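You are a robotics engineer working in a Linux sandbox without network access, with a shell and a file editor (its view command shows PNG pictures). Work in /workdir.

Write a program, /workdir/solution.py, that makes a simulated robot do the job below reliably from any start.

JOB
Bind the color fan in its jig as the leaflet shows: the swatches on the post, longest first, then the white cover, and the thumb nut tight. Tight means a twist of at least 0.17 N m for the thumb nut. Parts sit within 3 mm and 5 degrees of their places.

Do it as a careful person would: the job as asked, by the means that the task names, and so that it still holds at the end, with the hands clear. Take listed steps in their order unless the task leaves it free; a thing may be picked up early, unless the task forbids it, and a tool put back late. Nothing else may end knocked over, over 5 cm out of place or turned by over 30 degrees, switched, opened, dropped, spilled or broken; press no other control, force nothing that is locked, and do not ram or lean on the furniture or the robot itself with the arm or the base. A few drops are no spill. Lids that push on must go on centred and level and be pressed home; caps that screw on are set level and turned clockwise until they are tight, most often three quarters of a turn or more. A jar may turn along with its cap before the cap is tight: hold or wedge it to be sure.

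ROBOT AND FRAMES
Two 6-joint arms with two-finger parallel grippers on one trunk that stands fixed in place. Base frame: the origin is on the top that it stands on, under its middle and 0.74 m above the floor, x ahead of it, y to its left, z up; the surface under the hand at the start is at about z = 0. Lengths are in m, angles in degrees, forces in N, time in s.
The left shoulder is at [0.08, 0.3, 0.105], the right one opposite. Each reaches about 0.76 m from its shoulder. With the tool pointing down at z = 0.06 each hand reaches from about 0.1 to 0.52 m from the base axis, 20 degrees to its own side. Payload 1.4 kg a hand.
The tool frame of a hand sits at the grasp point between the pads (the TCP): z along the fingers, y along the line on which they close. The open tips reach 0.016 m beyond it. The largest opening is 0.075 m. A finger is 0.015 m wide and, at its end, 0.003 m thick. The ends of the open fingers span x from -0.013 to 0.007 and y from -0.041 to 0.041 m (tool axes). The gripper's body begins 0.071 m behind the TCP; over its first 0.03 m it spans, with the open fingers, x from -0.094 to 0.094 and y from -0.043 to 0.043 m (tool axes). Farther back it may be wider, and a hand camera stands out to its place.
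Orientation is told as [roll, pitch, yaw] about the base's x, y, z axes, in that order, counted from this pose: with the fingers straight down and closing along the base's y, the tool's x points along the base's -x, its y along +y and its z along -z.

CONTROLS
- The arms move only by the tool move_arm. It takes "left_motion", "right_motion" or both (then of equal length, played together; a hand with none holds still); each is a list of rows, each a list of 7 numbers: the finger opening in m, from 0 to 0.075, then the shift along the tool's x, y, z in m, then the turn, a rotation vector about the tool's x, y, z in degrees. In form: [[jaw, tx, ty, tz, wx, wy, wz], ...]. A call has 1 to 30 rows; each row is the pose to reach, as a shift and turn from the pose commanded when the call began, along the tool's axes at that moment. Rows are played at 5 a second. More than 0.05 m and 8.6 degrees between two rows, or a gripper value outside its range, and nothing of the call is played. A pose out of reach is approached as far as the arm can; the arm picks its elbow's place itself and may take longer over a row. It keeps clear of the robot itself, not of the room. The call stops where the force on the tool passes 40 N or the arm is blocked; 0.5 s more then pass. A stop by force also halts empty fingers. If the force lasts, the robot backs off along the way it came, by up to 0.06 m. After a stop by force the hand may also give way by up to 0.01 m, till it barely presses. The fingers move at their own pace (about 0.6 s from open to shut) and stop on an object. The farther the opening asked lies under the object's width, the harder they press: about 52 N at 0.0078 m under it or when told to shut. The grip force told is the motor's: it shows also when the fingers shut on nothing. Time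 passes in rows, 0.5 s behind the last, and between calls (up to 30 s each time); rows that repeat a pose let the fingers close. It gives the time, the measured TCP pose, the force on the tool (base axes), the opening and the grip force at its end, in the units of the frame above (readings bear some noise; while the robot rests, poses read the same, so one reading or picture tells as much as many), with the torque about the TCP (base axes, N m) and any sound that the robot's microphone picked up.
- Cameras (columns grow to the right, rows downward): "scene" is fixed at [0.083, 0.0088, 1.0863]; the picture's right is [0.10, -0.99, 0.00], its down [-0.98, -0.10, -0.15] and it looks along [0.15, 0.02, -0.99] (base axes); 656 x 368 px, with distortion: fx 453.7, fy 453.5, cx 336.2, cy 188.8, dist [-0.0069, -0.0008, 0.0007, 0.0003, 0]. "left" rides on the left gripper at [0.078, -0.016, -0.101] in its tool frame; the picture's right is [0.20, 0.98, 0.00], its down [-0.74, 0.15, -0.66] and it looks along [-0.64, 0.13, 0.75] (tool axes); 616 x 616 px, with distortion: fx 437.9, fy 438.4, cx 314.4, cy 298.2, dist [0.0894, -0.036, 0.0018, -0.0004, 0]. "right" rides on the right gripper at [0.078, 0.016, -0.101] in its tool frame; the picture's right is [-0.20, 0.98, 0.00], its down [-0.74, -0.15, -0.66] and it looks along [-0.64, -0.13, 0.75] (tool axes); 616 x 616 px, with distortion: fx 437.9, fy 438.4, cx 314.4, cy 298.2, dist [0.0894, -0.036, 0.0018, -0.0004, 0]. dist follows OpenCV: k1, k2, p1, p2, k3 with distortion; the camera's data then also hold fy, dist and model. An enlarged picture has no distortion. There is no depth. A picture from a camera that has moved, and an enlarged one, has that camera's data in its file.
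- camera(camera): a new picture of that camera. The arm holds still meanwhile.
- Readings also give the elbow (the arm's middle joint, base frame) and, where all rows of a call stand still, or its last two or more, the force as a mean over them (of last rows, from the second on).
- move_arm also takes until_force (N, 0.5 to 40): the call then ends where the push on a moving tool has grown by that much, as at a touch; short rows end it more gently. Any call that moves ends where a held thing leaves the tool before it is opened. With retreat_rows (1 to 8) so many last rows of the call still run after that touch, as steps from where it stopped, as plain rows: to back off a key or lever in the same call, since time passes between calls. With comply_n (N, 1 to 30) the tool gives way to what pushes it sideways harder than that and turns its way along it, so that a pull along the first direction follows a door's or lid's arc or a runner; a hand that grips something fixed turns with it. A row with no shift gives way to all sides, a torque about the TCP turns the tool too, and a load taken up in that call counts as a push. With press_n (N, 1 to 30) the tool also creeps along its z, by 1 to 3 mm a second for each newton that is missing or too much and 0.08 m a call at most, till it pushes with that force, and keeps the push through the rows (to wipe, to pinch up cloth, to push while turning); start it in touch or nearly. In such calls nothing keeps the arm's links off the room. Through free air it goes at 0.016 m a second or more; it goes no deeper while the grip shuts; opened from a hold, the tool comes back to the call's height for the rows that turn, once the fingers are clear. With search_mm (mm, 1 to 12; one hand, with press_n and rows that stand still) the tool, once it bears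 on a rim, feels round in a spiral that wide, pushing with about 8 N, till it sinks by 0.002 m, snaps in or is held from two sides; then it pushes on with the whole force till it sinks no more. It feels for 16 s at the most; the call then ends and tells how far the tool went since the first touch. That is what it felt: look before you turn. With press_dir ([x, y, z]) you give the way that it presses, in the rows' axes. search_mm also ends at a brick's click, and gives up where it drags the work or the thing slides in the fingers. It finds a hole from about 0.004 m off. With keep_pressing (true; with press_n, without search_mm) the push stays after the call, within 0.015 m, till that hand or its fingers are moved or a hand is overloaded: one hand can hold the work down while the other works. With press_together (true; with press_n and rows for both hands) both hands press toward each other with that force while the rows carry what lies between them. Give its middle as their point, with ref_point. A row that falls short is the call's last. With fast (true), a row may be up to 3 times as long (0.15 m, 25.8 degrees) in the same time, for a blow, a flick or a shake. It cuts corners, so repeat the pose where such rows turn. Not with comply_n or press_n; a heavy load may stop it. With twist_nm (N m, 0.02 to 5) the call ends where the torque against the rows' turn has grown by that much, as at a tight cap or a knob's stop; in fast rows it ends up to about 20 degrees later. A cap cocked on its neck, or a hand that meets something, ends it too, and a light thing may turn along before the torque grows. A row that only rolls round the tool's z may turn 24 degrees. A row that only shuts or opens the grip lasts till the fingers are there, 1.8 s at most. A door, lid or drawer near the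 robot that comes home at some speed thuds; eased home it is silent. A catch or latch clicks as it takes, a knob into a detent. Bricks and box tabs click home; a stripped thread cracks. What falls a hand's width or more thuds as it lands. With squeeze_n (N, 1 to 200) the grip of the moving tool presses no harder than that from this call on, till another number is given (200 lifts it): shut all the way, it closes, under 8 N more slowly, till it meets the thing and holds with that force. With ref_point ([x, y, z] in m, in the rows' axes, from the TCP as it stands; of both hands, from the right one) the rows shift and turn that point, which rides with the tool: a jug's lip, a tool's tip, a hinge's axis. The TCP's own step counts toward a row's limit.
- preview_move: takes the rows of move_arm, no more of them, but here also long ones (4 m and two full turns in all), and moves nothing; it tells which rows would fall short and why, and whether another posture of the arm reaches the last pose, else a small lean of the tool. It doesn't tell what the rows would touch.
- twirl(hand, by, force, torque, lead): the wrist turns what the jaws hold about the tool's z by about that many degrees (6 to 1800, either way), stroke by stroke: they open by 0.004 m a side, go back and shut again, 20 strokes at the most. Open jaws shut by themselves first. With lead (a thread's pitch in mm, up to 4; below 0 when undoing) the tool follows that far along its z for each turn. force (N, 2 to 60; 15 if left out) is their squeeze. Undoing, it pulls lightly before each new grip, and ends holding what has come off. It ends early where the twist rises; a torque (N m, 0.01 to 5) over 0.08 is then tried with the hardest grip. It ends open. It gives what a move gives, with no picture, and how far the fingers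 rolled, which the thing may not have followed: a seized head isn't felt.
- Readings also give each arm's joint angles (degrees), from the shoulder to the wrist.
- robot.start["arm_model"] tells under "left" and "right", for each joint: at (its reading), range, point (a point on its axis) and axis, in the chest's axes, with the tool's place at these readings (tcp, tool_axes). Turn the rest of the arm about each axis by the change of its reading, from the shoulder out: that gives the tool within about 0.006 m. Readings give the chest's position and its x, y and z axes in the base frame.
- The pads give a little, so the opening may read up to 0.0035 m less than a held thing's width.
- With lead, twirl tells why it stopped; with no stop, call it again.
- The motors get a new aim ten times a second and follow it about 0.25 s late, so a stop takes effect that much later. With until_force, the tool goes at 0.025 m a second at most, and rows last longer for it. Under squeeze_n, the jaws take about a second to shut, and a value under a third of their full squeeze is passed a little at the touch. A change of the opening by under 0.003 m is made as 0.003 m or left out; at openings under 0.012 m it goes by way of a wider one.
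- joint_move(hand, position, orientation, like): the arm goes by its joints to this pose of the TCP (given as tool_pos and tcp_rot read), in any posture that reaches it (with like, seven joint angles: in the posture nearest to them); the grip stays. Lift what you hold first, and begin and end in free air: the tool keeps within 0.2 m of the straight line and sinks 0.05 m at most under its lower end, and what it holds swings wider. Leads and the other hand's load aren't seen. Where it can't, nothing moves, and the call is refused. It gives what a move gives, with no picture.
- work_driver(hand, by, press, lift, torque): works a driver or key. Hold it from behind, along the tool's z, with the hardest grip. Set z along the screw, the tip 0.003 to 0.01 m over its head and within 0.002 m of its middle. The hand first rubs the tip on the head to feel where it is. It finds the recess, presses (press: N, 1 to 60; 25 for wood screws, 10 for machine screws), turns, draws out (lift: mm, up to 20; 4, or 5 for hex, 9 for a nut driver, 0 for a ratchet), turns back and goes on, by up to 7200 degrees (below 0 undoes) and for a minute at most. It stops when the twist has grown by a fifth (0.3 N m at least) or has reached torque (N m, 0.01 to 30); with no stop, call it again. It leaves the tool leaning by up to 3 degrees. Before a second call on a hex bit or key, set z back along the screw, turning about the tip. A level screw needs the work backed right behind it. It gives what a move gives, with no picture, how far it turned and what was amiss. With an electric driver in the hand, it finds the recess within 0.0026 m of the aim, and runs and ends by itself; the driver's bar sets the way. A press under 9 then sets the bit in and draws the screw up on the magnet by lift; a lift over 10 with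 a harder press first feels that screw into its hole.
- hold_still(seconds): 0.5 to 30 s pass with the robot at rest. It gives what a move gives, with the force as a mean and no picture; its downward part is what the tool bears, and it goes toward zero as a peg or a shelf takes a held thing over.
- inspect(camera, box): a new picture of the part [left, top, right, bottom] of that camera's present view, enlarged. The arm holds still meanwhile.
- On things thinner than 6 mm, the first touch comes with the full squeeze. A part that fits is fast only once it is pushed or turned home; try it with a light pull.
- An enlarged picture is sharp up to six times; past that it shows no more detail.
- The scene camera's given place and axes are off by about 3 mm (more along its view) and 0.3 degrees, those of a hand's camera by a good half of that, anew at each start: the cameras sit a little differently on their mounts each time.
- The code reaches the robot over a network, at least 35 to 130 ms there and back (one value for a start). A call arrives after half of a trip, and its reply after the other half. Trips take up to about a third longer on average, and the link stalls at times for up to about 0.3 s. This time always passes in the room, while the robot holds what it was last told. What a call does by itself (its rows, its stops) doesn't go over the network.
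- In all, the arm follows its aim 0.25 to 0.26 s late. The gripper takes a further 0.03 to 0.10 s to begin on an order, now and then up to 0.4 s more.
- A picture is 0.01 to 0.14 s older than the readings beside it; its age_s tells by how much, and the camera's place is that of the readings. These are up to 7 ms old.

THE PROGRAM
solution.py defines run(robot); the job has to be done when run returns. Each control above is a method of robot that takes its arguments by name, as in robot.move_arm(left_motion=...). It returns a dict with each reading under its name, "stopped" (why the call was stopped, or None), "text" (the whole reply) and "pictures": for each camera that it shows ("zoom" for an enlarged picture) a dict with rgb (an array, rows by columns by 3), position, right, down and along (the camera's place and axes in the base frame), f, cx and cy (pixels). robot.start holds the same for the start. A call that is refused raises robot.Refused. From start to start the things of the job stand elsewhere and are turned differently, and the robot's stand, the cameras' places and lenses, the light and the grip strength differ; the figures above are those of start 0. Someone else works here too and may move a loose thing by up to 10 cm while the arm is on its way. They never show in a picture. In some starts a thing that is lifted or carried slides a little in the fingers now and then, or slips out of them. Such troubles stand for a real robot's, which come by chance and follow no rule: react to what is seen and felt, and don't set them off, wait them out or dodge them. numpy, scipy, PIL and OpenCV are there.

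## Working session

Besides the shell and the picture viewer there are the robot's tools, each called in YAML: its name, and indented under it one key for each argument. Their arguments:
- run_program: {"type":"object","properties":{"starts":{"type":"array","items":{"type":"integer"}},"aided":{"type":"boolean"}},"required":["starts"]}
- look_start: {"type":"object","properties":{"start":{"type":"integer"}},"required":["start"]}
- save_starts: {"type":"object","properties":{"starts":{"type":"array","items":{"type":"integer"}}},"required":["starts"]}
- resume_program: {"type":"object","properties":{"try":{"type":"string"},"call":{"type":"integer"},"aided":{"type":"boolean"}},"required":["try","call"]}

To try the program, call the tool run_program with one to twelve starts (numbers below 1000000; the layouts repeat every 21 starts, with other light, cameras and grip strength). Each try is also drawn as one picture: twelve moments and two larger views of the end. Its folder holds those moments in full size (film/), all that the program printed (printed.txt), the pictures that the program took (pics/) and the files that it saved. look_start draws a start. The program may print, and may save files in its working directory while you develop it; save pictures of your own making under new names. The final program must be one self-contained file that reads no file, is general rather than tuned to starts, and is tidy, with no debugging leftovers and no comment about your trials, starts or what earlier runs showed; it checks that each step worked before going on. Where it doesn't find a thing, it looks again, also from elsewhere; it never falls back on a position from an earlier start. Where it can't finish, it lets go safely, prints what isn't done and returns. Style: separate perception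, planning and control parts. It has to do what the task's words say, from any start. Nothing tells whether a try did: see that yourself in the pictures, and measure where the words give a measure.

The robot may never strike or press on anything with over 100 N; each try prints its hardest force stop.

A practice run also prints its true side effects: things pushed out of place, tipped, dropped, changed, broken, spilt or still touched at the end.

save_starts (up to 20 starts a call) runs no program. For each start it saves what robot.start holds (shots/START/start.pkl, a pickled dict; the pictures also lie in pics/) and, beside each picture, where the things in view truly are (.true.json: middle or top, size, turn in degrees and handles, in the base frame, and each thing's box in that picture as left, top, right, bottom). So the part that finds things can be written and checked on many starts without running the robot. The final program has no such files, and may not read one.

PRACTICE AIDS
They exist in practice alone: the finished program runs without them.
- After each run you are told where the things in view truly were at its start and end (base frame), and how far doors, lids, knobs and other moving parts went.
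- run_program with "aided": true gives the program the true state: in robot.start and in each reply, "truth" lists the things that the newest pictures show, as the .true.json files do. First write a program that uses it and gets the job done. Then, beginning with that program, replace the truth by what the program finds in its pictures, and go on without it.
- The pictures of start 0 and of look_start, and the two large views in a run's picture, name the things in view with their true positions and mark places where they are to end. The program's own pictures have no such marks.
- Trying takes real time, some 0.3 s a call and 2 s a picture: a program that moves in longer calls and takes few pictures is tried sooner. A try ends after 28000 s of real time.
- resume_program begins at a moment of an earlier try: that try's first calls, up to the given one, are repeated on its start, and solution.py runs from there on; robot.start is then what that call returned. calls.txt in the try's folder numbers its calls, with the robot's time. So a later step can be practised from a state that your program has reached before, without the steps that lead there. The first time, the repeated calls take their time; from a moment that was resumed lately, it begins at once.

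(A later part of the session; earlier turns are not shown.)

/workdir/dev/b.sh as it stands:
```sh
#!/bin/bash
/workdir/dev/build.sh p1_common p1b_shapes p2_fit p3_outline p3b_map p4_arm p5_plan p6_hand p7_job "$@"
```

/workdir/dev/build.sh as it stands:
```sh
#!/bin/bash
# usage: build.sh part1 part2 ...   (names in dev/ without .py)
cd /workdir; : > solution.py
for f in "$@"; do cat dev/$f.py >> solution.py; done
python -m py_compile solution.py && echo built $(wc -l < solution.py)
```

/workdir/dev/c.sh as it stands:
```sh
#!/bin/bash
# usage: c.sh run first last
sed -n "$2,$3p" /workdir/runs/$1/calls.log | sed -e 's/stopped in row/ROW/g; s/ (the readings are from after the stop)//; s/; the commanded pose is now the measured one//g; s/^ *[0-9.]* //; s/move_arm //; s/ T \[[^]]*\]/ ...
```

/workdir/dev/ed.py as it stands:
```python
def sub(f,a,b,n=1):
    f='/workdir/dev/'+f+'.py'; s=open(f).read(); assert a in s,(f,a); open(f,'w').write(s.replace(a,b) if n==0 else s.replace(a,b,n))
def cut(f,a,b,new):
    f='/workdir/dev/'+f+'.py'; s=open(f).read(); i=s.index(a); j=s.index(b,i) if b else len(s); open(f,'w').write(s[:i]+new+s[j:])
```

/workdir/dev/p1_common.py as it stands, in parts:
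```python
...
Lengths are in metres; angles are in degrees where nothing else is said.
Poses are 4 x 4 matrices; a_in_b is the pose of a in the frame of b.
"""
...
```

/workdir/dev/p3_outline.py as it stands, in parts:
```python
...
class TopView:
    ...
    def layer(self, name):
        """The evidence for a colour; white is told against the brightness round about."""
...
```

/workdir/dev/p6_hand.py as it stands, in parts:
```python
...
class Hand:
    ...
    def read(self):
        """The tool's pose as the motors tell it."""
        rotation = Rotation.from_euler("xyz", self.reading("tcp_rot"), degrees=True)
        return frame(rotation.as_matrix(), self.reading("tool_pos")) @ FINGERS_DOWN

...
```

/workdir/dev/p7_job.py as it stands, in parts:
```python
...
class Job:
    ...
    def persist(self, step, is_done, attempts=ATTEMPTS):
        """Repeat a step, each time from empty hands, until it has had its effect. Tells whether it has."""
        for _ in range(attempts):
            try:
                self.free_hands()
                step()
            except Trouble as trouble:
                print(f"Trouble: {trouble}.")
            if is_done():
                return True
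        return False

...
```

```bash
cd /workdir; cat dev/p3_outline.py
```

```text
# --------------------------------------------------------------------------------------
# Perception: colours and outlines of the things
# --------------------------------------------------------------------------------------

# Hue, its tolerance and the range of saturation, with the table's colour counted as grey.
TINTS = {"red": (0, 11, 0.42, 1.1), "orange": (20, 8, 0.60, 1.1), "yellow": (45, 9, 0.50, 1.1),
         "green": (129, 35, 0.25, 1.1), "blue": (227, 30, 0.35, 1.1),
         "brass": (39, 10, 0.50, 1.1), "glaring brass": (50, 12, 0.24, 1.1), "wood": (30, 11, 0.27, 0.62)}


def ramp(values, middle, width):
    return np.clip(0.5 + (values - middle) / width, 0, 1)


def hsv_of(colours):
    rows = np.ascontiguousarray(colours, np.float32).reshape(-1, 1, 3)
    return np.moveaxis(cv2.cvtColor(rows, cv2.COLOR_RGB2HSV).reshape(colours.shape), -1, 0)


def evidence(name, colours, darkest=0.2):
    """From 0 to 1, how well colours (relative to the table's) suit a named one."""
    hue, saturation, value = hsv_of(colours)
    if name == "white":  # brighter than the table, and less green
        rosy = np.minimum(colours[..., 0], colours[..., 2]) / np.maximum(colours[..., 1], 0.01) - 1
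        return ramp(value + 3 * np.clip(rosy, -0.02, 0.04), 1.2, 0.16) * ramp(-saturation, -0.22, 0.1)
    if name == "black":
        return ramp(-value, -0.65, 0.2) * ramp(-saturation, -0.35, 0.1)
    middle, tolerance, least, most = TINTS[name]
    suits = ramp(-np.abs(wrap(hue - middle)), -tolerance, 0.5 * tolerance) * ramp(value, darkest, 0.1) \
        * ramp(saturation, least, 0.12) * ramp(-saturation, -most, 0.12)
    return np.maximum(suits, evidence("glaring brass", colours, 1.4)) if name == "brass" else suits


def woodiness(colours):
    return (colours[..., 0] - colours[..., 2]) / 100


def greyness(colours):
    return 3 * colours.min(-1) / (colours.max(-1) + 5) + colours.min(-1) / 100


def paleness(colours):
    return 3 * np.log(colours.min(-1) + 10)


def darkness(colours):
    return -2 * np.log(colours.mean(-1) + 5)


def contrast(colours):
    """The measure that best parts the two sides of the edge near the middle of each row."""
    middle = colours.shape[1] // 2
    change = colours[:, middle - 9:middle - 3].mean(1) - colours[:, middle + 4:middle + 10].mean(1)
    size = np.linalg.norm(change, axis=1, keepdims=True)
    return np.einsum("ijk,ik->ij", colours, unit(change) / np.maximum(size, 35.0))


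def fingertip_outline(gap):
    """The edges of the two fingertips that the hand's own camera sees, in the tool's frame."""
    edges = []
    for side in (-1, 1):
        for out, *ends in [(1, (0.0055, 0.0032, 0.014), (0.0062, 0.0048, 0.002)),
                           (-1, (0.004, 0, TIP), (-0.004, 0, TIP)),
                           (-1, (-0.0066, 0, 0.0145), (-0.0195, 0, 0.0))]:
            start, end = (np.array(ends) + gap / 2 * Y) * [1, side, 1]
            edges.append(line_edges("finger", start, end, out * side * Y, darkness, 0.0012))
    return lambda eye, reach: edges


def jig_outline(eye, reach):
    """The edges of the jig's wood: round the plate, the pocket and the screws; and the pins' tops."""
    def sides(xs, y):
        return [(np.array([xs[0], -y, 0]), np.array([xs[0], y, 0]), -X),
                (np.array([xs[1], -y, 0]), np.array([xs[1], y, 0]), X),
                (np.array([xs[0], y, 0]), np.array([xs[1], y, 0]), Y),
                (np.array([xs[0], -y, 0]), np.array([xs[1], -y, 0]), -Y)]

    edges = []
    for start, end, out in sides(PLATE_X, PLATE_Y):
        height = PLATE_BEVEL if (eye - start) @ out > 0 else PLATE_TOP - PLATE_BEVEL
        ray = unit(np.array([(eye - start) @ out, eye[2] - height]))
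        offset = height * Z + PLATE_BEVEL * ((ray[1] - 1) * out - ray[0] * Z)
        edges.append(line_edges("end" if out[0] else "side", start + offset, end + offset, out,
                                woodiness, 0.002 if out[0] else 0.003))
    for start, end, out in sides(POCKET_X, POCKET_Y):
        edges.append(line_edges("pocket", start + POCKET_TOP * Z, end + POCKET_TOP * Z, -out,
                                woodiness, 0.002 if out[0] else 0.004))
    if reach < 0.004:
        edges += [ring_edges("end", at, 0.004, woodiness, inward=True) for at in SCREWS]
    if reach < 0.0015:
        edges += [ring_edges("pin", pin + PIN_TOP * Z, PIN_TOP_RADIUS, contrast) for pin in PINS]
    elif reach < 0.004:
        edges += [ring_edges("pin", pin + PIN_TOP * Z, PIN_TOP_RADIUS, greyness) for pin in PINS]
    return edges


def leaflet_outline(eye, reach):
    """The four edges of the leaflet's face."""
    top, half = np.array([LEAFLET_TOP[0], 0, LEAFLET_TOP[1]]), LEAFLET_WIDTH / 2 * Y
    foot = 0.02 * top
    sides = [(foot - half, foot + half, -top), (top - half, top + half, top),
             (foot - half, top - half, -Y), (foot + half, top + half, Y)]
    return [line_edges("side", start, end, unit(out), paleness, 0.008) for start, end, out in sides]


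def meets_drum(eye, points, drum):
    """Whether the lines from the eye through these points meet a drum that stands on the z axis."""
    rays = points - eye + 1e-9
    nearest = -(rays[:, :2] @ eye[:2]) / np.sum(rays[:, :2] ** 2, 1)
    limits = np.sort((np.array([drum.low, drum.high]) - eye[2]) / rays[:, 2:], 1)
    return np.linalg.norm(eye[:2] + np.clip(nearest, *limits.T)[:, None] * rays[:, :2], axis=1) < drum.radius


def nut_outline(table):
    """The nut's silhouette from any side, found by its colour; from close by also its inner edges.

    From a low angle its flat faces look pale, so that the colour does not tell their edges.
    """
    def tint(colours):
        return evidence(NUT.colour, colours / table, 0.1)

    def outline(eye, reach):
        fine, edges = reach < 0.0015, []
        measure, near = contrast if fine else tint, WHEEL if eye[2] > NUT.foot else COLLAR
        for drum, other, height, face in ((WHEEL, COLLAR, WHEEL.high, Z), (WHEEL, COLLAR, WHEEL.low, -Z),
                                          (COLLAR, WHEEL, COLLAR.low, -Z)):
            ring = ring_edges("side", height * Z, drum.radius, measure, count=int(drum.radius / 0.00023))
            view = unit(eye - ring.points)
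            on_side, on_face = np.sum(view * ring.outward, 1), view @ face
            overlaps = meets_drum(eye, ring.points, other)
            ring = ring._replace(outward=unit(ring.outward + face))
            is_border = ((on_side > 0) != (on_face > 0)) & ~overlaps
            edges.append(some_edges(ring, is_border & (fine | (on_face < 0) | (on_face > 0.45))))
            if fine:
                is_brink = (on_face > 0.08) & np.where(overlaps, drum is near, on_side > 0.18)
                edges.append(some_edges(ring, is_brink)._replace(name="brink"))
        for (drum, other), side in itertools.product(((WHEEL, COLLAR), (COLLAR, WHEEL)), (-1, 1)):
            out = side * unit(np.cross(Z, eye))
            line = line_edges("side", drum.radius * out + drum.low * Z, drum.radius * out + drum.high * Z, out, measure)
            edges.append(some_edges(line, ~meets_drum(eye, line.points, other)))
        for height, face, radius in ((NUT.height, Z, HOLE_RADIUS), (0.0, -Z, COLLAR_BORE)):
            if fine and unit(eye - height * Z) @ face > 0.08:
                edges.append(ring_edges("hole", height * Z, radius, contrast, True, 24))
        return edges
    return outline


def swatch_outline(part, table):
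    """A swatch's silhouette, found by its colour; from close by also its top face and its hole."""
    def tint(colours):
        return paleness(colours) if part.colour == "white" else evidence(part.colour, colours / table, 0.1)

    points, outward = rim_of(part)
    along = np.cross(Z, outward)
    ends = np.abs(outward[:, 0]) > 0.5
    top = points + part.height * Z

    def outline(eye, reach):
        facing = np.sum(unit(eye - points) * outward, 1)
        fine = reach < 0.0015
        rim = Edges("side", np.where(facing[:, None] > 0, points, top), along, outward, contrast if fine else tint)
        edges = [some_edges(rim, ~ends), some_edges(rim, ends)._replace(name="end")]
        if fine:
            edges.append(some_edges(Edges("brink", top, along, outward, contrast), facing > 0.5))
            if unit(eye - part.height * Z)[2] > 0.08:
                edges.append(ring_edges("hole", part.height * Z, HOLE_RADIUS, contrast, True, 24))
        return edges
    return outline


def part_outline(part, table):
    return nut_outline(table) if part is NUT else swatch_outline(part, table)


def colour_share(picture, part, pose, table):
    """The share of a part that has the part's colour, of what is in view."""
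    points, outward = rim_of(part)
    inner = carry(pose, points - 0.004 * outward + (part.foot + part.height) / 2 * Z)
    pixels = picture.pixels(inner)
    seen = picture.shows(pixels) & (inner[:, 2] > 0.02)
    if seen.sum() < 8:
        return 0.0
    colours = picture.colours(pixels[seen]) / table
    if part.colour == "white":
        _, saturation, value = hsv_of(colours)
        return np.mean((saturation < 0.25) & (value > 0.5))
    return evidence(part.colour, colours, 0.1).mean()


# --------------------------------------------------------------------------------------
# Perception: finding things from above
# --------------------------------------------------------------------------------------

class TopView:
    """Pictures laid onto a square of a level plane, in colours relative to the table's."""

    def __init__(self, pictures, tables, centre, reach, pitch):
        self.pitch, self.height = pitch, centre[2]
        self.corner = np.array(centre[:2]) - reach
        steps = np.arange(0, 2 * reach, pitch)
        grid = np.dstack([*np.meshgrid(steps, steps), 0 * np.add.outer(steps, steps)])
        grid += [*self.corner, self.height]
        self.colours = np.ones(grid.shape, np.float32)
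        self.seen = np.zeros(grid.shape[:2], bool)
        for picture, table in zip(pictures, tables):
            points = carry(inverse(picture.pose), grid)
            pixels = picture.pixels(points)
            fresh = picture.shows(pixels) & (points[..., 2] > 0.02) & ~self.seen
            self.colours[fresh] = picture.colours(pixels)[fresh] / table
            self.seen |= fresh

    def cells(self, points):
        return (np.asarray(points)[..., :2] - self.corner) / self.pitch

    def sample(self, layer, points):
        cells = self.cells(points).astype(np.float32).reshape(-1, points.shape[-2], 2)
        found = cv2.remap(layer.astype(np.float32), cells, None, cv2.INTER_LINEAR)
        return found.reshape(points.shape[:-1])

    def ignore(self, points):
        """Count the convex area round these points as not seen."""
        mask = np.ones(self.seen.shape, np.uint8)
        cv2.fillConvexPoly(mask, cv2.convexHull(np.rint(self.cells(points)).astype(np.int32)), 0)
        self.seen &= mask > 0

    def layer(self, name):
        """The evidence for a colour; white is told against the brightness round about."""
        colours = self.colours
        if name == "white":
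            _, saturation, value = hsv_of(colours)
            grey, size = np.float32(self.seen & (saturation < 0.2)), (int(0.12 / self.pitch),) * 2
            usual = (cv2.blur(value * grey, size) + 0.01) / (cv2.blur(grey, size) + 0.01)
            light = cv2.medianBlur(np.clip(100 * np.where(grey, value, usual), 30, 255).astype(np.uint8),
                                   int(0.045 / self.pitch) * 2 + 1)
            colours = colours * (100 / light)[..., None]
        return evidence(name, colours) * self.seen

    def match(self, patches, yaws, within=None):
        """The best place for a pattern of (layer, (x0, x1, y0, y1), weight) rectangles."""
        size = int(max(np.hypot(max(-x0, x1), max(-y0, y1)) for _, (x0, x1, y0, y1), _ in patches)
                   / self.pitch) + 2
        top, left, bottom, right = within or (0, 0, *self.seen.shape)
        x, y = np.meshgrid(*[np.arange(-size, size + 1) * self.pitch] * 2)
        layers = {id(layer): np.pad(layer.astype(np.float32), size)[top:bottom + 2 * size, left:right + 2 * size]
                  for layer, _, _ in patches}
        best = (-np.inf, None)
        for yaw in yaws:
            cos, sin = np.cos(np.radians(yaw)), np.sin(np.radians(yaw))
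            u, v = cos * x + sin * y, cos * y - sin * x
            kernels = dict.fromkeys(layers, 0)
            for layer, (x0, x1, y0, y1), weight in patches:
                inside = ramp(np.minimum(u - x0, x1 - u), 0, self.pitch) \
                    * ramp(np.minimum(v - y0, y1 - v), 0, self.pitch)
                kernels[id(layer)] = kernels[id(layer)] + weight * inside * self.pitch ** 2
            score = sum(cv2.matchTemplate(layers[k], kernels[k].astype(np.float32), cv2.TM_CCORR)
                        for k in layers)
            row, column = np.unravel_index(score.argmax(), score.shape)
            if score[row, column] > best[0]:
                place = self.corner + self.pitch * np.array([left + column, top + row])
                best = (float(score[row, column]), flat((*place, 0), yaw))
        return best

    def blobs(self, layer, area, margin):
        """Windows round the largest patches of a layer, each with the direction of its length."""
        solid = cv2.morphologyEx((layer > 0.5).astype(np.uint8), cv2.MORPH_OPEN, np.ones((3, 3)))
        _, labels, stats, _ = cv2.connectedComponentsWithStats(solid)
        margin = int(margin / self.pitch)
        for label in 1 + np.argsort(-stats[1:, 4])[:6]:
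            left, top, width, height, count = stats[label]
            if count * self.pitch ** 2 > area:
                yield (max(top - margin, 0), max(left - margin, 0),
                       min(top + height + margin, len(layer)), min(left + width + margin, len(layer)))


def best_of(matches, least):
    score, pose = max(matches, key=lambda match: match[0], default=(-np.inf, None))
    return (score, pose) if score > least else (0.0, None)


def match_anywhere(view, patches, window):
    """Match a pattern that looks the same from both ends, first roughly and then finely."""
    yaw = yaw_of(view.match(patches, np.arange(0, 180, 9), window)[1])
    return view.match(patches, yaw + np.arange(-6, 7, 1.0), window)


def find_part(view, part, shunned):
    """A score and the level pose of a part whose top lies about in the view's plane, away from shunned places."""
    layer = view.layer(part.colour)
    fits = (2 * layer - 1) * view.seen
    x, y = part.length / 2, part.width / 2
    area = part.length * part.width
    if part is NUT:
        gap, band = 0.018, 0.026
        alone = [(layer, (-band, band, -band, band), -0.5 / (band ** 2 - gap ** 2)),
                 (layer, (-gap, gap, -gap, gap), 0.5 / (band ** 2 - gap ** 2))]
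        cores = [(fits, (-0.0095, 0.0095, -half, half), 0.25 / 0.0095 / half) for half in (0.0095, 0.006)]
        matches = [view.match([core] + alone, range(0, 180, 30), window)  # lying flat, or on its rim
                   for core in cores for window in view.blobs(layer, 0.25 * area, 0.01)]
    else:
        patches = [(fits, (-x, x, -y, y), 1 / area),
                   (layer, (-x - 0.012, x + 0.012, -y - 0.012, y + 0.012), -1 / area),
                   (layer, (-x - 0.002, x + 0.002, -y - 0.002, y + 0.002), 1 / area)]
        matches = [match_anywhere(view, patches, w) for w in view.blobs(layer, 0.15 * area, 0.04)]
    score, middle = best_of([(score, pose) for score, pose in matches
                             if all(np.linalg.norm(pose[:2, 3] - place[:2]) > 0.015 for place in shunned)], 0.3)
    if middle is None:
        return 0.0, None
    poses = [middle @ turn(Z, yaw) @ shift(part.back - x, 0, view.height - part.height)
             for yaw in (0, 180)]
    return score, max(poses, key=lambda pose: hole_score(view, layer, pose))


def hole_score(view, layer, pose):
    """How much a spot near the pose's origin looks like a hole; 0.3 where it is not seen."""
    centres = carry(pose, box_corners(np.arange(-0.004, 0.0041, 0.001), (-0.002, 0, 0.002), (0,)))
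    if view.sample(view.seen, centres).min() < 0.5:
        return 0.3
    shade = layer * ramp(hsv_of(view.colours)[2] / np.median(
        view.sample(hsv_of(view.colours)[2], centres[:, None] + circle(0.008))), 0.7, 0.4)
    ring = view.sample(shade, centres[:, None] + circle(0.007))
    core = view.sample(shade, centres[:, None] + circle(0.0015, 6))
    return (np.percentile(ring, 15, axis=1) - core.mean(1)).max()


def find_jig(view):
    """The jig's pose, from a view at the height of its pocket; None if it is not seen."""
    wood, black = view.layer("wood"), view.layer("black")
    fits = (2 * wood - 1) * view.seen
    x, y = np.ptp(PLATE_X) / 2, PLATE_Y
    pocket = np.array([-1, 1, 0, 0]) * np.ptp(POCKET_X) / 2 + np.array([0, 0, -1, 1]) * POCKET_Y
    area = 4 * x * y
    patches = [(fits, (-x, x, -y, y), 1 / area), (fits, pocket, -1 / area), (black, pocket, 1 / area),
               (wood, (-x - 0.02, x + 0.02, -y - 0.02, y + 0.02), -1 / area),
               (wood, (-x - 0.006, x + 0.006, -y - 0.006, y + 0.006), 1 / area)]
    _, middle = best_of([match_anywhere(view, patches, w) for w in view.blobs(wood, 0.1 * area, 0.03)], 0.3)
    if middle is None:
        return None
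    jig = middle @ shift(-np.mean(PLATE_X))
    return max(jig, jig @ END_FOR_END, key=lambda pose: post_score(view, pose))


def post_score(view, jig):
    """How much the back cover's black is broken round the place of the post."""
    points = carry(jig, box_corners(np.arange(-0.011, 0.021, 0.001), np.arange(-0.012, 0.0121, 0.001), (0,)))
    if view.sample(view.seen, points).mean() < 0.9:
        return 0.1
    value = view.sample(hsv_of(view.colours)[2], points)
    return np.ptp(np.percentile(value, [1, 99])) / np.median(value) - 0.2


def print_votes(picture):
    """From -1 to 1, how much each part of a picture looks like white paper with print on it."""
    light = (picture.rgb / picture.table_colour).min(2) + 0.01
    size = (int(0.02 * picture.focal[0] / np.linalg.norm(picture.pose[:3, 3] - (0.5, 0, 0.1))) * 2 + 1,) * 2
    paper = cv2.morphologyEx(light, cv2.MORPH_CLOSE, np.ones(size))
    ink = cv2.blur(np.minimum(1 - light / paper, 0.3), size)
    printed = ramp(paper, 1.12, 0.2) * ramp(ink, 0.04, 0.03)
    return cv2.blur(np.where(picture.hidden, printed / 2, 2 * printed - 1), size).astype(np.float32)


def find_leaflet(picture):
    """The pose in which the leaflet's face covers the most printed paper."""
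    face = box_corners(np.linspace(0.05, 0.95, 8), np.linspace(-0.46, 0.46, 11), (0,))[:, [0, 1, 0]] \
        * (LEAFLET_TOP[0], LEAFLET_WIDTH, LEAFLET_TOP[1])
    front = unit(np.array([-LEAFLET_TOP[1], 0, LEAFLET_TOP[0]]))
    votes = print_votes(picture)
    places = box_corners(np.arange(0.2, 0.8, 0.02), np.arange(-0.6, 0.6, 0.02), (0,))

    def best_at(yaw):
        points = carry(inverse(picture.pose), places[:, None] + carry(turn(Z, yaw), face))
        facing = np.maximum((picture.pose[:3, 3] - places) @ carry(turn(Z, yaw), front), 0)
        areas = facing[:, None] / np.maximum(points[..., 2], 0.1) ** 3
        scores = np.sum(areas * cv2.remap(votes, picture.pixels(points).astype(np.float32), None, cv2.INTER_LINEAR), 1)
        return scores.max(), flat(places[scores.argmax()], yaw)

    return best_of(map(best_at, range(-80, 81, 3)), -np.inf)[1]
```

```bash
cd /workdir; python - <<'E'
exec(open('/workdir/dev/ed.py').read())
sub('p1_common','Poses are 4 x 4 matrices; a_in_b is the pose of a in the frame of b.','Poses are 4 x 4 matrices, in the frame of the map where nothing else is said.')
sub('p3_outline','"""Windows round the largest patches of a layer, each with the direction of its length."""','"""Windows round the largest patches of a layer."""')
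sub('p3_outline','        _, labels, stats, _ = cv2.connectedComponentsWithStats(solid)\n','        stats = cv2.connectedComponentsWithStats(solid)[2]\n')
sub('p7_job','''            except Trouble as trouble:
                print(f"Trouble: {trouble}.")''','''            except (Trouble, self.robot.Refused, ValueError, cv2.error) as trouble:  # or a picture allows no fit
                print(f"Trouble: {trouble}.")''')
E
grep -n "class Spy" -A12 dev/dbg.py | head -30; dev/b.sh dbg trace
```

```text
26:class Spy:
27-    def __init__(s,robot,f='calls.log'): s.r=robot; s.start=robot.start; s.Refused=robot.Refused; s.f=open(f,'w',buffering=1); s.n=0
28-    def __getattr__(s,name):
29-        def call(**kw):
30-            s.n+=1; t0=__import__('time').time(); r=getattr(s.r,name)(**kw); print('%4.1f'%(__import__('time').time()-t0),end=' ',file=s.f)
31-            side='left' if ('left_motion' in kw or kw.get('hand')=='left') else 'right'
32-            if side+'_tool_pos' in r and name!='preview_move':
33-                m=kw.get(side+'_motion'); o={k:v for k,v in kw.items() if 'motion' not in k}
34-                a='' if m is None else '%dx jaw %.0f %s %s'%(len(m),m[-1][0]*1e3,(np.array(m[-1][1:4])*1e3).round(1).tolist(),np.round(m[-1][4:],1).tolist())
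35-                print(s.n,'%.1f'%r['clock'],name,side[0],a,o or '','->',(np.array(r[side+'_tool_pos'])*1e3).round(1).tolist(),r[side+'_tcp_rot'],'F',r[side+'_force'],'T',r[side+'_wrist_torque'],'q',[r[side+'_joint angles'][i] for i in(0,1,3,4,5,6)],'%.1f'%(r[side+'_finger_gap']*1e3),r[side+'_grasp_force'],r['stopped'] or '',
36-                      ' | '.join(l for l in r['text'].split('\n') if not l.startswith(('clock','left_','right_','chest','left joints','right joints','stopped'))),file=s.f)
37-            else: print(s.n,name,kw if name!='preview_move' else r['text'],file=s.f)
38-            return r
built 2289
```

run_program:
  starts: [211,212,213,214,215,216,217,218,219,220,228,249]

```text
start 211: the program ran to its end; ended at 618 s after 423 calls; force stops 0; side effects: none; picture: runs/045_start211/film.png
truly, at the start (base frame, m): red swatch middle [0.301, -0.375, 0.014], turned -92.0 degrees; orange swatch middle [0.438, 0.213, 0.014], turned -60.0 degrees; yellow swatch middle [0.321, 0.144, 0.014], turned -60.0 degrees; green swatch middle [0.369, -0.377, 0.014], turned -92.0 degrees; blue swatch middle [0.38, 0.178, 0.014], turned -60.0 degrees; fan front cover middle [0.233, -0.373, 0.014], turned -92.0 degrees; thumb nut middle [0.132, -0.003, 0.008], turned -165.0 degrees; drying rest middle [0.38, 0.178, 0.006], turned -60.0 degrees; drying rest middle [0.301, -0.375, 0.006], turned -92.0 degrees; fan leaflet middle [0.585, -0.186, 0.133], turned -103.0 degrees; fan back cover middle [0.318, -0.1, 0.028], turned -90.0 degrees
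truly, at the end (base frame, m): red swatch middle [0.318, -0.093, 0.016], turned -90.0 degrees; orange swatch middle [0.318, -0.086, 0.02], turned -90.0 degrees; yellow swatch middle [0.318, -0.079, 0.024], turned -90.0 degrees; green swatch middle [0.318, -0.072, 0.028], turned -90.0 degrees; blue swatch middle [0.318, -0.065, 0.032], turned -90.0 degrees; fan front cover middle [0.318, -0.058, 0.036], turned -90.0 degrees; thumb nut middle [0.318, -0.025, 0.045], turned 143.0 degrees; drying rest middle [0.301, -0.375, 0.006], turned -92.0 degrees
 SEATED True thumb nut [  0.11   0.28  -0.80 | -0.16 -0.26  0.08] p133 0.97 br 17/17 ho 23/24 si 61/63 t=608
The fan is bound and its nut is tight.
real time 1082

start 212: the program ran to its end; ended at 612 s after 404 calls; force stops 0; side effects: none; picture: runs/045_start212/film.png
truly, at the start (base frame, m): red swatch middle [0.224, -0.334, 0.014], turned -111.0 degrees; orange swatch middle [0.313, 0.153, 0.014], turned -94.0 degrees; yellow swatch middle [0.178, 0.162, 0.014], turned -94.0 degrees; green swatch middle [0.288, -0.358, 0.014], turned -111.0 degrees; blue swatch middle [0.245, 0.158, 0.014], turned -94.0 degrees; fan front cover middle [0.161, -0.31, 0.014], turned -111.0 degrees; thumb nut middle [0.459, -0.017, 0.008], turned 5.0 degrees; drying rest middle [0.224, -0.334, 0.006], turned -111.0 degrees; drying rest middle [0.245, 0.158, 0.006], turned -94.0 degrees; fan back cover middle [0.318, -0.1, 0.028], turned -90.0 degrees; fan leaflet middle [0.616, -0.053, 0.133], turned -98.0 degrees
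truly, at the end (base frame, m): red swatch middle [0.318, -0.093, 0.016], turned -90.0 degrees; orange swatch middle [0.318, -0.086, 0.02], turned -90.0 degrees; yellow swatch middle [0.318, -0.08, 0.024], turned -90.0 degrees; green swatch middle [0.318, -0.072, 0.028], turned -90.0 degrees; blue swatch middle [0.318, -0.065, 0.032], turned -90.0 degrees; fan front cover middle [0.318, -0.058, 0.036], turned -90.0 degrees; thumb nut middle [0.318, -0.025, 0.045], turned -16.0 degrees; drying rest middle [0.224, -0.334, 0.006], turned -111.0 degrees; drying rest middle [0.245, 0.158, 0.006], turned -94.0 degrees
 SEATED True thumb nut [  0.32   0.41  -0.24 |  0.24 -0.25  0.01] p131 0.82 br 18/18 ho 9/24 si 59/63 t=602
The fan is bound and its nut is tight.
real time 1033

start 213: the program ran to its end; ended at 753 s after 478 calls; force stops 0; side effects: none; picture: runs/045_start213/film.png
truly, at the start (base frame, m): red swatch middle [0.368, -0.379, 0.014], turned -115.0 degrees; orange swatch middle [0.288, 0.171, 0.014], turned -82.0 degrees; yellow swatch middle [0.153, 0.152, 0.014], turned -82.0 degrees; green swatch middle [0.43, -0.408, 0.014], turned -115.0 degrees; blue swatch middle [0.221, 0.162, 0.014], turned -82.0 degrees; fan front cover middle [0.307, -0.35, 0.014], turned -115.0 degrees; thumb nut middle [0.117, -0.472, 0.008], turned -3.0 degrees; drying rest middle [0.368, -0.379, 0.006], turned -115.0 degrees; drying rest middle [0.221, 0.162, 0.006], turned -82.0 degrees; fan back cover middle [0.268, -0.1, 0.028], turned -90.0 degrees; fan leaflet middle [0.548, 0.012, 0.133], turned -77.0 degrees
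truly, at the end (base frame, m): red swatch middle [0.268, -0.093, 0.016], turned -90.0 degrees; orange swatch middle [0.268, -0.086, 0.02], turned -90.0 degrees; yellow swatch middle [0.268, -0.079, 0.024], turned -90.0 degrees; green swatch middle [0.268, -0.072, 0.028], turned -90.0 degrees; blue swatch middle [0.268, -0.065, 0.032], turned -90.0 degrees; fan front cover middle [0.268, -0.059, 0.036], turned -90.0 degrees; thumb nut middle [0.268, -0.025, 0.045], turned -159.0 degrees; drying rest middle [0.368, -0.379, 0.006], turned -115.0 degrees; drying rest middle [0.221, 0.162, 0.006], turned -82.0 degrees
 SEATED True thumb nut [ -0.09   0.37  -0.96 |  0.04 -0.71  0.20] p153 0.93 br 18/18 ho 19/24 si 61/63 t=743
The fan is bound and its nut is tight.
real time 1225

start 214: the program ran to its end; ended at 503 s after 377 calls; force stops 0; side effects: none; picture: runs/045_start214/film.png
truly, at the start (base frame, m): red swatch middle [0.296, -0.379, 0.014], turned -92.0 degrees; orange swatch middle [0.219, 0.166, 0.014], turned -60.0 degrees; yellow swatch middle [0.101, 0.099, 0.014], turned -60.0 degrees; green swatch middle [0.364, -0.382, 0.014], turned -92.0 degrees; blue swatch middle [0.16, 0.132, 0.014], turned -60.0 degrees; fan front cover middle [0.228, -0.377, 0.014], turned -92.0 degrees; thumb nut middle [0.115, -0.146, 0.008], turned -82.0 degrees; drying rest middle [0.296, -0.379, 0.006], turned -92.0 degrees; fan back cover middle [0.268, -0.1, 0.028], turned -90.0 degrees; fan leaflet middle [0.562, -0.035, 0.133], turned -103.0 degrees; drying rest middle [0.16, 0.132, 0.006], turned -60.0 degrees
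truly, at the end (base frame, m): red swatch middle [0.268, -0.093, 0.016], turned -90.0 degrees; orange swatch middle [0.268, -0.086, 0.02], turned -90.0 degrees; yellow swatch middle [0.268, -0.079, 0.024], turned -90.0 degrees; green swatch middle [0.268, -0.072, 0.028], turned -90.0 degrees; blue swatch middle [0.268, -0.065, 0.032], turned -90.0 degrees; fan front cover middle [0.268, -0.059, 0.036], turned -90.0 degrees; thumb nut middle [0.268, -0.025, 0.045], turned 3.0 degrees; drying rest middle [0.296, -0.379, 0.006], turned -92.0 degrees; drying rest middle [0.16, 0.132, 0.006], turned -60.0 degrees
 SEATED True thumb nut [  0.01   0.39  -0.79 |  0.05 -0.33  0.14] p122 0.90 br 18/18 ho 18/24 si 59/63 t=493
The fan is bound and its nut is tight.
real time 963

start 215: the program ran to its end; ended at 630 s after 422 calls; force stops 0; side effects: none; picture: runs/045_start215/film.png
truly, at the start (base frame, m): red swatch middle [0.549, -0.39, 0.014], turned -75.0 degrees; orange swatch middle [0.21, 0.087, 0.014], turned -17.0 degrees; yellow swatch middle [0.17, -0.043, 0.014], turned -17.0 degrees; green swatch middle [0.615, -0.372, 0.014], turned -75.0 degrees; blue swatch middle [0.19, 0.022, 0.014], turned -17.0 degrees; fan front cover middle [0.484, -0.407, 0.014], turned -75.0 degrees; thumb nut middle [0.709, -0.21, 0.008], turned 130.0 degrees; fan leaflet middle [0.558, 0.007, 0.133], turned -41.0 degrees; drying rest middle [0.19, 0.022, 0.006], turned -17.0 degrees; drying rest middle [0.549, -0.39, 0.006], turned -75.0 degrees; fan back cover middle [0.402, -0.164, 0.028], turned -45.0 degrees
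truly, at the end (base frame, m): red swatch middle [0.396, -0.159, 0.016], turned -45.0 degrees; orange swatch middle [0.392, -0.154, 0.02], turned -45.0 degrees; yellow swatch middle [0.386, -0.149, 0.024], turned -45.0 degrees; green swatch middle [0.382, -0.144, 0.028], turned -45.0 degrees; blue swatch middle [0.377, -0.139, 0.032], turned -45.0 degrees; fan front cover middle [0.371, -0.134, 0.036], turned -45.0 degrees; thumb nut middle [0.348, -0.111, 0.045], turned 19.0 degrees
 SEATED True thumb nut [ -0.50   0.07  -0.33 |  0.28 -0.39 -0.09] p131 0.93 br 18/18 ho 20/24 si 60/63 t=620
The fan is bound and its nut is tight.
real time 1166

start 216: the program ran to its end; ended at 592 s after 403 calls; force stops 0; side effects: none; picture: runs/045_start216/film.png
truly, at the start (base frame, m): red swatch middle [0.271, -0.443, 0.014], turned -93.0 degrees; orange swatch middle [0.298, 0.129, 0.014], turned -79.0 degrees; yellow swatch middle [0.165, 0.103, 0.014], turned -79.0 degrees; green swatch middle [0.339, -0.447, 0.014], turned -93.0 degrees; blue swatch middle [0.232, 0.116, 0.014], turned -79.0 degrees; fan front cover middle [0.203, -0.44, 0.014], turned -93.0 degrees; thumb nut middle [0.168, -0.145, 0.008], turned -26.0 degrees; drying rest middle [0.271, -0.443, 0.006], turned -93.0 degrees; drying rest middle [0.232, 0.116, 0.006], turned -79.0 degrees; fan back cover middle [0.318, -0.15, 0.028], turned -90.0 degrees
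truly, at the end (base frame, m): red swatch middle [0.318, -0.143, 0.016], turned -91.0 degrees; orange swatch middle [0.318, -0.136, 0.02], turned -91.0 degrees; yellow swatch middle [0.318, -0.129, 0.024], turned -91.0 degrees; green swatch middle [0.318, -0.122, 0.028], turned -91.0 degrees; blue swatch middle [0.318, -0.115, 0.032], turned -91.0 degrees; fan front cover middle [0.318, -0.108, 0.036], turned -91.0 degrees; thumb nut middle [0.318, -0.075, 0.045], turned 30.0 degrees; drying rest middle [0.271, -0.443, 0.006], turned -93.0 degrees; fan back cover middle [0.318, -0.15, 0.028], turned -90.0 degrees; drying rest middle [0.232, 0.116, 0.006], turned -79.0 degrees
 SEATED True thumb nut [ -0.01   0.40  -0.92 |  0.30 -0.24  0.13] p127 0.93 br 18/18 ho 21/24 si 59/63 t=583
The fan is bound and its nut is tight.
real time 1052

start 217: the program ran to its end; ended at 517 s after 363 calls; force stops 0; side effects: none; picture: runs/045_start217/film.png
truly, at the start (base frame, m): red swatch middle [0.371, -0.387, 0.014], turned -115.0 degrees; orange swatch middle [0.374, 0.151, 0.014], turned -115.0 degrees; yellow swatch middle [0.25, 0.208, 0.014], turned -115.0 degrees; green swatch middle [0.433, -0.416, 0.014], turned -115.0 degrees; blue swatch middle [0.312, 0.18, 0.014], turned -115.0 degrees; fan front cover middle [0.31, -0.358, 0.014], turned -115.0 degrees; thumb nut middle [0.236, 0.029, 0.008], turned 109.0 degrees; drying rest middle [0.371, -0.387, 0.006], turned -115.0 degrees; drying rest middle [0.312, 0.18, 0.006], turned -115.0 degrees; fan back cover middle [0.318, -0.1, 0.028], turned -90.0 degrees; fan leaflet middle [0.574, -0.023, 0.133], turned -80.0 degrees
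truly, at the end (base frame, m): red swatch middle [0.318, -0.093, 0.016], turned -90.0 degrees; orange swatch middle [0.318, -0.087, 0.02], turned -90.0 degrees; yellow swatch middle [0.318, -0.079, 0.024], turned -89.0 degrees; green swatch middle [0.318, -0.072, 0.028], turned -90.0 degrees; blue swatch middle [0.318, -0.065, 0.032], turned -90.0 degrees; fan front cover middle [0.318, -0.058, 0.036], turned -90.0 degrees; thumb nut middle [0.318, -0.025, 0.045], turned 100.0 degrees; drying rest middle [0.371, -0.387, 0.006], turned -115.0 degrees; drying rest middle [0.312, 0.18, 0.006], turned -115.0 degrees
 SEATED True thumb nut [ -0.34   0.19  -0.43 |  0.11 -0.12 -0.12] p112 0.93 br 18/18 ho 20/24 si 60/63 t=507
The fan is bound and its nut is tight.
real time 940

start 218: the program ran to its end; ended at 113 s after 69 calls; force stops 0; side effects: cf red is still touched; picture: runs/045_start218/film.png
truly, at the start (base frame, m): red swatch middle [0.224, -0.377, 0.014], turned -109.0 degrees; orange swatch middle [0.402, 0.151, 0.014], turned -70.0 degrees; yellow swatch middle [0.274, 0.105, 0.014], turned -70.0 degrees; green swatch middle [0.289, -0.399, 0.014], turned -109.0 degrees; blue swatch middle [0.338, 0.128, 0.014], turned -70.0 degrees; fan front cover middle [0.16, -0.355, 0.014], turned -109.0 degrees; thumb nut middle [0.392, -0.018, 0.008], turned -120.0 degrees; drying rest middle [0.224, -0.377, 0.006], turned -109.0 degrees; drying rest middle [0.338, 0.128, 0.006], turned -70.0 degrees; fan back cover middle [0.318, -0.15, 0.028], turned -90.0 degrees
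truly, at the end (base frame, m): red swatch middle [0.223, -0.377, 0.074], turned -109.0 degrees; orange swatch middle [0.402, 0.151, 0.014], turned -70.0 degrees; yellow swatch middle [0.274, 0.105, 0.014], turned -70.0 degrees; green swatch middle [0.289, -0.399, 0.014], turned -109.0 degrees; blue swatch middle [0.338, 0.128, 0.014], turned -70.0 degrees; fan front cover middle [0.16, -0.355, 0.014], turned -109.0 degrees; drying rest middle [0.224, -0.377, 0.006], turned -109.0 degrees; fan back cover middle [0.318, -0.15, 0.028], turned -90.0 degrees; fan leaflet middle [0.605, -0.239, 0.133], turned -98.0 degrees
Trouble: there is no clear way for the right arm.
Not done: red swatch, orange swatch, yellow swatch, green swatch, blue swatch, white cover, thumb nut.
real time 273

start 219: the program ran to its end; ended at 567 s after 438 calls; force stops 0; side effects: none; picture: runs/045_start219/film.png
truly, at the start (base frame, m): red swatch middle [0.521, -0.362, 0.014], turned -60.0 degrees; orange swatch middle [0.236, 0.081, 0.014], turned -50.0 degrees; yellow swatch middle [0.131, -0.005, 0.014], turned -50.0 degrees; green swatch middle [0.58, -0.328, 0.014], turned -60.0 degrees; blue swatch middle [0.184, 0.038, 0.014], turned -50.0 degrees; fan front cover middle [0.462, -0.396, 0.014], turned -60.0 degrees; thumb nut middle [0.333, -0.008, 0.008], turned 31.0 degrees; fan back cover middle [0.402, -0.164, 0.028], turned -45.0 degrees; drying rest middle [0.521, -0.362, 0.006], turned -60.0 degrees; fan leaflet middle [0.587, 0.049, 0.133], turned -39.0 degrees; drying rest middle [0.184, 0.038, 0.006], turned -50.0 degrees
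truly, at the end (base frame, m): red swatch middle [0.396, -0.159, 0.016], turned -45.0 degrees; orange swatch middle [0.392, -0.154, 0.02], turned -45.0 degrees; yellow swatch middle [0.387, -0.149, 0.024], turned -45.0 degrees; green swatch middle [0.382, -0.144, 0.028], turned -45.0 degrees; blue swatch middle [0.377, -0.139, 0.032], turned -45.0 degrees; fan front cover middle [0.372, -0.134, 0.036], turned -45.0 degrees; thumb nut middle [0.349, -0.111, 0.045], turned 8.0 degrees
 SEATED True thumb nut [ -0.06   0.15  -0.27 |  0.09 -0.40  0.01] p143 0.94 br 19/19 ho 21/24 si 60/63 t=558
The fan is bound and its nut is tight.
real time 1073

start 220: the program ran to its end; ended at 515 s after 357 calls; force stops 0; side effects: none; picture: runs/045_start220/film.png
truly, at the start (base frame, m): red swatch middle [0.395, -0.403, 0.014], turned -116.0 degrees; orange swatch middle [0.407, 0.09, 0.014], turned -115.0 degrees; yellow swatch middle [0.284, 0.149, 0.014], turned -115.0 degrees; green swatch middle [0.457, -0.433, 0.014], turned -116.0 degrees; blue swatch middle [0.345, 0.12, 0.014], turned -115.0 degrees; fan front cover middle [0.334, -0.374, 0.014], turned -116.0 degrees; thumb nut middle [0.157, 0.034, 0.008], turned 174.0 degrees; drying rest middle [0.395, -0.403, 0.006], turned -116.0 degrees; fan back cover middle [0.318, -0.15, 0.028], turned -90.0 degrees; drying rest middle [0.345, 0.12, 0.006], turned -115.0 degrees; fan leaflet middle [0.604, -0.069, 0.133], turned -83.0 degrees
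truly, at the end (base frame, m): red swatch middle [0.318, -0.143, 0.016], turned -90.0 degrees; orange swatch middle [0.318, -0.136, 0.02], turned -90.0 degrees; yellow swatch middle [0.318, -0.129, 0.024], turned -90.0 degrees; green swatch middle [0.318, -0.122, 0.028], turned -90.0 degrees; blue swatch middle [0.318, -0.115, 0.032], turned -90.0 degrees; fan front cover middle [0.318, -0.108, 0.036], turned -90.0 degrees; thumb nut middle [0.318, -0.075, 0.045], turned -173.0 degrees; drying rest middle [0.395, -0.403, 0.006], turned -116.0 degrees; fan back cover middle [0.318, -0.15, 0.028], turned -90.0 degrees
 SEATED True thumb nut [  0.03   0.32  -0.96 |  0.30 -0.25  0.23] p112 0.95 br 18/18 ho 21/24 si 61/63 t=505
The fan is bound and its nut is tight.
real time 952

start 228: the program ran to its end; ended at 563 s after 410 calls; force stops 0; side effects: none; picture: runs/045_start228/film.png
truly, at the start (base frame, m): red swatch middle [0.657, -0.455, 0.014], turned -36.0 degrees; orange swatch middle [0.23, -0.04, 0.014], turned -26.0 degrees; yellow swatch middle [0.169, -0.162, 0.014], turned -26.0 degrees; green swatch middle [0.697, -0.4, 0.014], turned -36.0 degrees; blue swatch middle [0.199, -0.101, 0.014], turned -26.0 degrees; fan front cover middle [0.617, -0.51, 0.014], turned -36.0 degrees; thumb nut middle [0.315, -0.159, 0.008], turned 64.0 degrees; fan leaflet middle [0.662, -0.058, 0.133], turned -59.0 degrees
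truly, at the end (base frame, m): red swatch middle [0.468, -0.23, 0.016], turned -46.0 degrees; orange swatch middle [0.463, -0.225, 0.02], turned -45.0 degrees; yellow swatch middle [0.458, -0.22, 0.024], turned -45.0 degrees; green swatch middle [0.453, -0.215, 0.028], turned -45.0 degrees; blue swatch middle [0.448, -0.21, 0.032], turned -45.0 degrees; fan front cover middle [0.443, -0.205, 0.036], turned -45.0 degrees; thumb nut middle [0.42, -0.182, 0.045], turned 91.0 degrees; drying rest middle [0.199, -0.101, 0.006], turned -26.0 degrees
 SEATED True thumb nut [ -0.04   0.52  -0.63 |  0.19 -0.20 -0.23] p127 0.92 br 18/18 ho 19/24 si 60/63 t=554
The fan is bound and its nut is tight.
real time 1082

start 249: the program ran to its end; ended at 643 s after 434 calls; force stops 0; side effects: none; picture: runs/045_start249/film.png
truly, at the start (base frame, m): red swatch middle [0.657, -0.455, 0.014], turned -36.0 degrees; orange swatch middle [0.23, -0.04, 0.014], turned -26.0 degrees; yellow swatch middle [0.169, -0.162, 0.014], turned -26.0 degrees; green swatch middle [0.697, -0.4, 0.014], turned -36.0 degrees; blue swatch middle [0.199, -0.101, 0.014], turned -26.0 degrees; fan front cover middle [0.617, -0.51, 0.014], turned -36.0 degrees; thumb nut middle [0.315, -0.159, 0.008], turned 64.0 degrees; fan leaflet middle [0.662, -0.058, 0.133], turned -59.0 degrees
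truly, at the end (base frame, m): red swatch middle [0.467, -0.23, 0.016], turned -45.0 degrees; orange swatch middle [0.463, -0.225, 0.02], turned -45.0 degrees; yellow swatch middle [0.457, -0.22, 0.024], turned -45.0 degrees; green swatch middle [0.453, -0.215, 0.028], turned -45.0 degrees; blue swatch middle [0.447, -0.21, 0.032], turned -45.0 degrees; fan front cover middle [0.443, -0.205, 0.036], turned -46.0 degrees; thumb nut middle [0.42, -0.182, 0.045], turned -2.0 degrees; drying rest middle [0.199, -0.101, 0.006], turned -26.0 degrees
 SEATED True thumb nut [ -0.29   0.35  -0.65 |  0.02 -0.28  0.19] p135 0.93 br 18/18 ho 20/24 si 60/63 t=634
The fan is bound and its nut is tight.
real time 1170
```

```bash
cd /workdir; uniq -c runs/045_start218/log.txt | cut -c1-260 | head -40; dev/c.sh 045_start218 55 69 230; for d in runs/045_*; do [ $d = runs/045_start218 ] || { echo "== $d"; grep -h "Trouble\|SHOVED\|false lead\|SEATED False\|Traceback" $d/log.txt | cut -c1-130; }; done; grep -h STRAIN runs/045_*/log.txt | cut -c1-20 | tr '\n' ' '
```

```text
      1 #16 leaflet (499 -228 0.0 y-7.5 l0.0)
      1 overview 14 pics jig (307 -233 0.0 y90.0 l0.0) leaflet (499 -228 0.0 y-7.5 l0.0) orange(372 202 12.0 y-70.0 l0.0) yellow(245 151 12.0 y-70.0 l0.0) blue(314 160 12.0 y-70.0 l0.0) white(163 -328 12.0 y-109.0 l0.0) brass(378 -29 0.0 y150.0 l0.0)
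      1 overview 7 pics jig (307 -233 0.0 y90.0 l0.0) leaflet (499 -228 0.0 y-7.5 l0.0) orange(372 202 12.0 y-70.0 l0.0) yellow(245 151 12.0 y-70.0 l0.0) blue(314 160 12.0 y-70.0 l0.0) white(163 -328 12.0 y-109.0 l0.0) brass(378 -29 0.0 y150.0 l0.0)
      1 #50 searched red swatch jig (307 -233 0.0 y90.0 l0.0) orange(338 186 12.0 y-61.0 l0.0) yellow(226 122 12.0 y-64.0 l0.0) blue(295 132 12.0 y-63.0 l0.0) white(600 27 12.0 y24.0 l0.0) brass(376 -33 0.0 y30.0 l0.0) red(265 -325 12.0 y-103.0 l0.0) green(328
      1 #50 PLAN red swatch right x15 h0 p-10 r0 d2.5 
      1  jig p12 0.83 en 125/154 pi 8/32 po 100/126 si 152/152[ 18.94 -23.64   2.15 | -2.76  0.37  5.25] | 0.84 en 124/154 pi 14/32 po 100/126 si 152/152[168.35  -9.98   0.79 | -0.45 -4.40 -174.69]
      1  calibrated right p12 0.83 en 125/154 pi 8/32 po 100/126 si 152/152 [ 18.94 -23.64   2.15 | -2.76  0.37  5.25]
      1  locate p13 (230 -321 10.6 y-108.8 l1.0) 0.98 en 31/35 ho 24/24 si 111/111
      1 Trouble: the red swatch has to be taken in another way.
      1 #56 PLAN red swatch right x0 h-180 p-20 r0 d2.5 
      1  locate p14 (233 -322 13.8 y-108.7 l0.1) 0.98 en 21/21 ho 21/24 si 77/77
      1  follow (233 -322 12.9 y-108.9 l0.0) tips [-1.7  0.2 21.5] p15 1.00 en 21/21 ho 24/24 si 83/83
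      1  follow (233 -322 13.0 y-108.7 l0.1) tips [0.4 0.6 7.4] p16 1.00 en 21/21 ho 24/24 si 81/81
      1  follow (233 -322 12.8 y-108.8 l0.2) tips [ 0.9 -0.5 -0.8] p17 1.00 en 21/21 ho 24/24 si 81/81
      1  held [ -0.22   0.04  14.87 depth 3.0 p19 1.00 en 17/17 ho 24/24 si 25/25
     29 Trouble: there is no clear way for the right arm.
      1 Giving up: the red swatch does not get to its seat.
      4 Trouble: there is no clear way for the right arm.
      1 Not done: red swatch, orange swatch, yellow swatch, green swatch, blue swatch, white cover, thumb nut.
      1 real time 273
55 95.1 r 29x jaw 50 [121.2, 36.7, 23.3] [13.4, 3.9, -172.0]  -> [266.6, -341.9, 84.8] [1.1, 8.1, -97.1] F [0.8, -0.7, 0.3] q [-28.9, -9.1, 124.0, 67.1, 82.1, 68.1] 50.1 0.0  
56 camera {'camera': 'right'}
57 102.5 r 27x jaw 50 [50.6, -19.9, 4.9] [43.2, 1.9, -168.4]  -> [253.8, -287.9, 86.8] [-0.4, 20.3, 75.8] F [-0.1, -1.6, 1.2] q [26.6, -0.6, 120.4, 73.5, 105.5, -47.4] 50.1 0.0  
58 camera {'camera': 'right'}
59 105.0 r 6x jaw 50 [1.5, -1.0, 41.2] [0.3, 0.4, -0.7]  -> [251.6, -302.4, 49.7] [-0.6, 20.8, 76.6] F [4.3, 3.4, 0.2] q [24.1, 0.2, 128.7, 63.6, 106.7, -50.8] 50.1 0.0  
60 camera {'camera': 'right'}
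61 106.9 r 5x jaw 50 [-3.7, 0.4, 13.8] [-0.2, -0.1, 0.2]  -> [250.9, -304.1, 35.7] [-0.6, 20.7, 76.6] F [-2.6, -0.1, 0.1] q [23.7, 1.4, 131.0, 59.9, 106.7, -51.1] 50.1 0.0  
62 camera {'camera': 'right'}
63 108.3 r 3x jaw 50 [-3.2, 0.5, 7.4] [-0.2, 0.1, 0.1]  -> [250.5, -304.6, 27.2] [-0.2, 20.9, 76.5] F [-1.2, -0.3, 0.1] q [23.6, 2.7, 132.0, 58.1, 106.6, -51.0] 50.1 0.0  
64 camera {'camera': 'right'}
65 110.0 r 3x jaw 0 [0.0, 0.0, 0.0] [0.0, 0.0, 0.0]  -> [250.8, -304.4, 27.1] [-0.4, 20.8, 76.4] F [-0.6, -0.6, 0.6] q [23.6, 2.7, 132.0, 58.0, 106.7, -51.0] 33.1 58.8  
66 111.4 r 4x jaw 0 [5.5, -0.6, -14.7] [0.3, 0.0, -0.2]  -> [250.8, -304.8, 41.0] [-0.2, 20.9, 76.5] F [0.7, 0.3, -1.5] q [23.5, 1.2, 130.0, 61.6, 106.7, -51.1] 33.1 58.6  
67 113.1 r 5x jaw 0 [16.2, -0.2, -43.5] [-0.0, -0.0, -0.1]  -> [250.0, -304.4, 87.4] [-0.2, 21.0, 76.5] F [-1.3, -0.4, -2.3] q [23.7, -2.9, 122.7, 73.1, 106.7, -50.9] 33.1 59.2  
68 camera {'camera': 'right'}
69 inspect {'camera': 'right', 'box': [209, 143, 419, 353]}
== runs/045_start211
== runs/045_start212
== runs/045_start213
Trouble: the yellow swatch has to be taken in another way.
== runs/045_start214
Trouble: the yellow swatch is not seen in the fingers.
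== runs/045_start215
Trouble: the yellow swatch has to be taken in another way.
Trouble: the thumb nut has to be taken in another way.
== runs/045_start216
== runs/045_start217
== runs/045_start219
Trouble: the green swatch does not go over the post.
== runs/045_start220
== runs/045_start228
Trouble: the yellow swatch has to be taken in another way.
== runs/045_start249
Trouble: the hand does not get to the green swatch.
Trouble: stopped in row 4 (right hand): the held thing left the tool; the commanded pose is now the measured one.
Trouble: the thumb nut is not where it was a moment ago.
Trouble: the thumb nut has to be taken in another way.
Trouble: the thumb nut has to be taken in another way.
 #418 STRAIN 0.37 fr  #399 STRAIN 0.32 fr  #473 STRAIN 0.33 fr  #372 STRAIN 0.34 fr  #417 STRAIN 0.37 fr  #398 STRAIN 0.35 fr  #358 STRAIN 0.31 fr  #433 STRAIN 0.37 fr  #352 STRAIN 0.32 fr  #405 STRAIN 0.33 fr  #429 STRAIN 0.32 fr 
```

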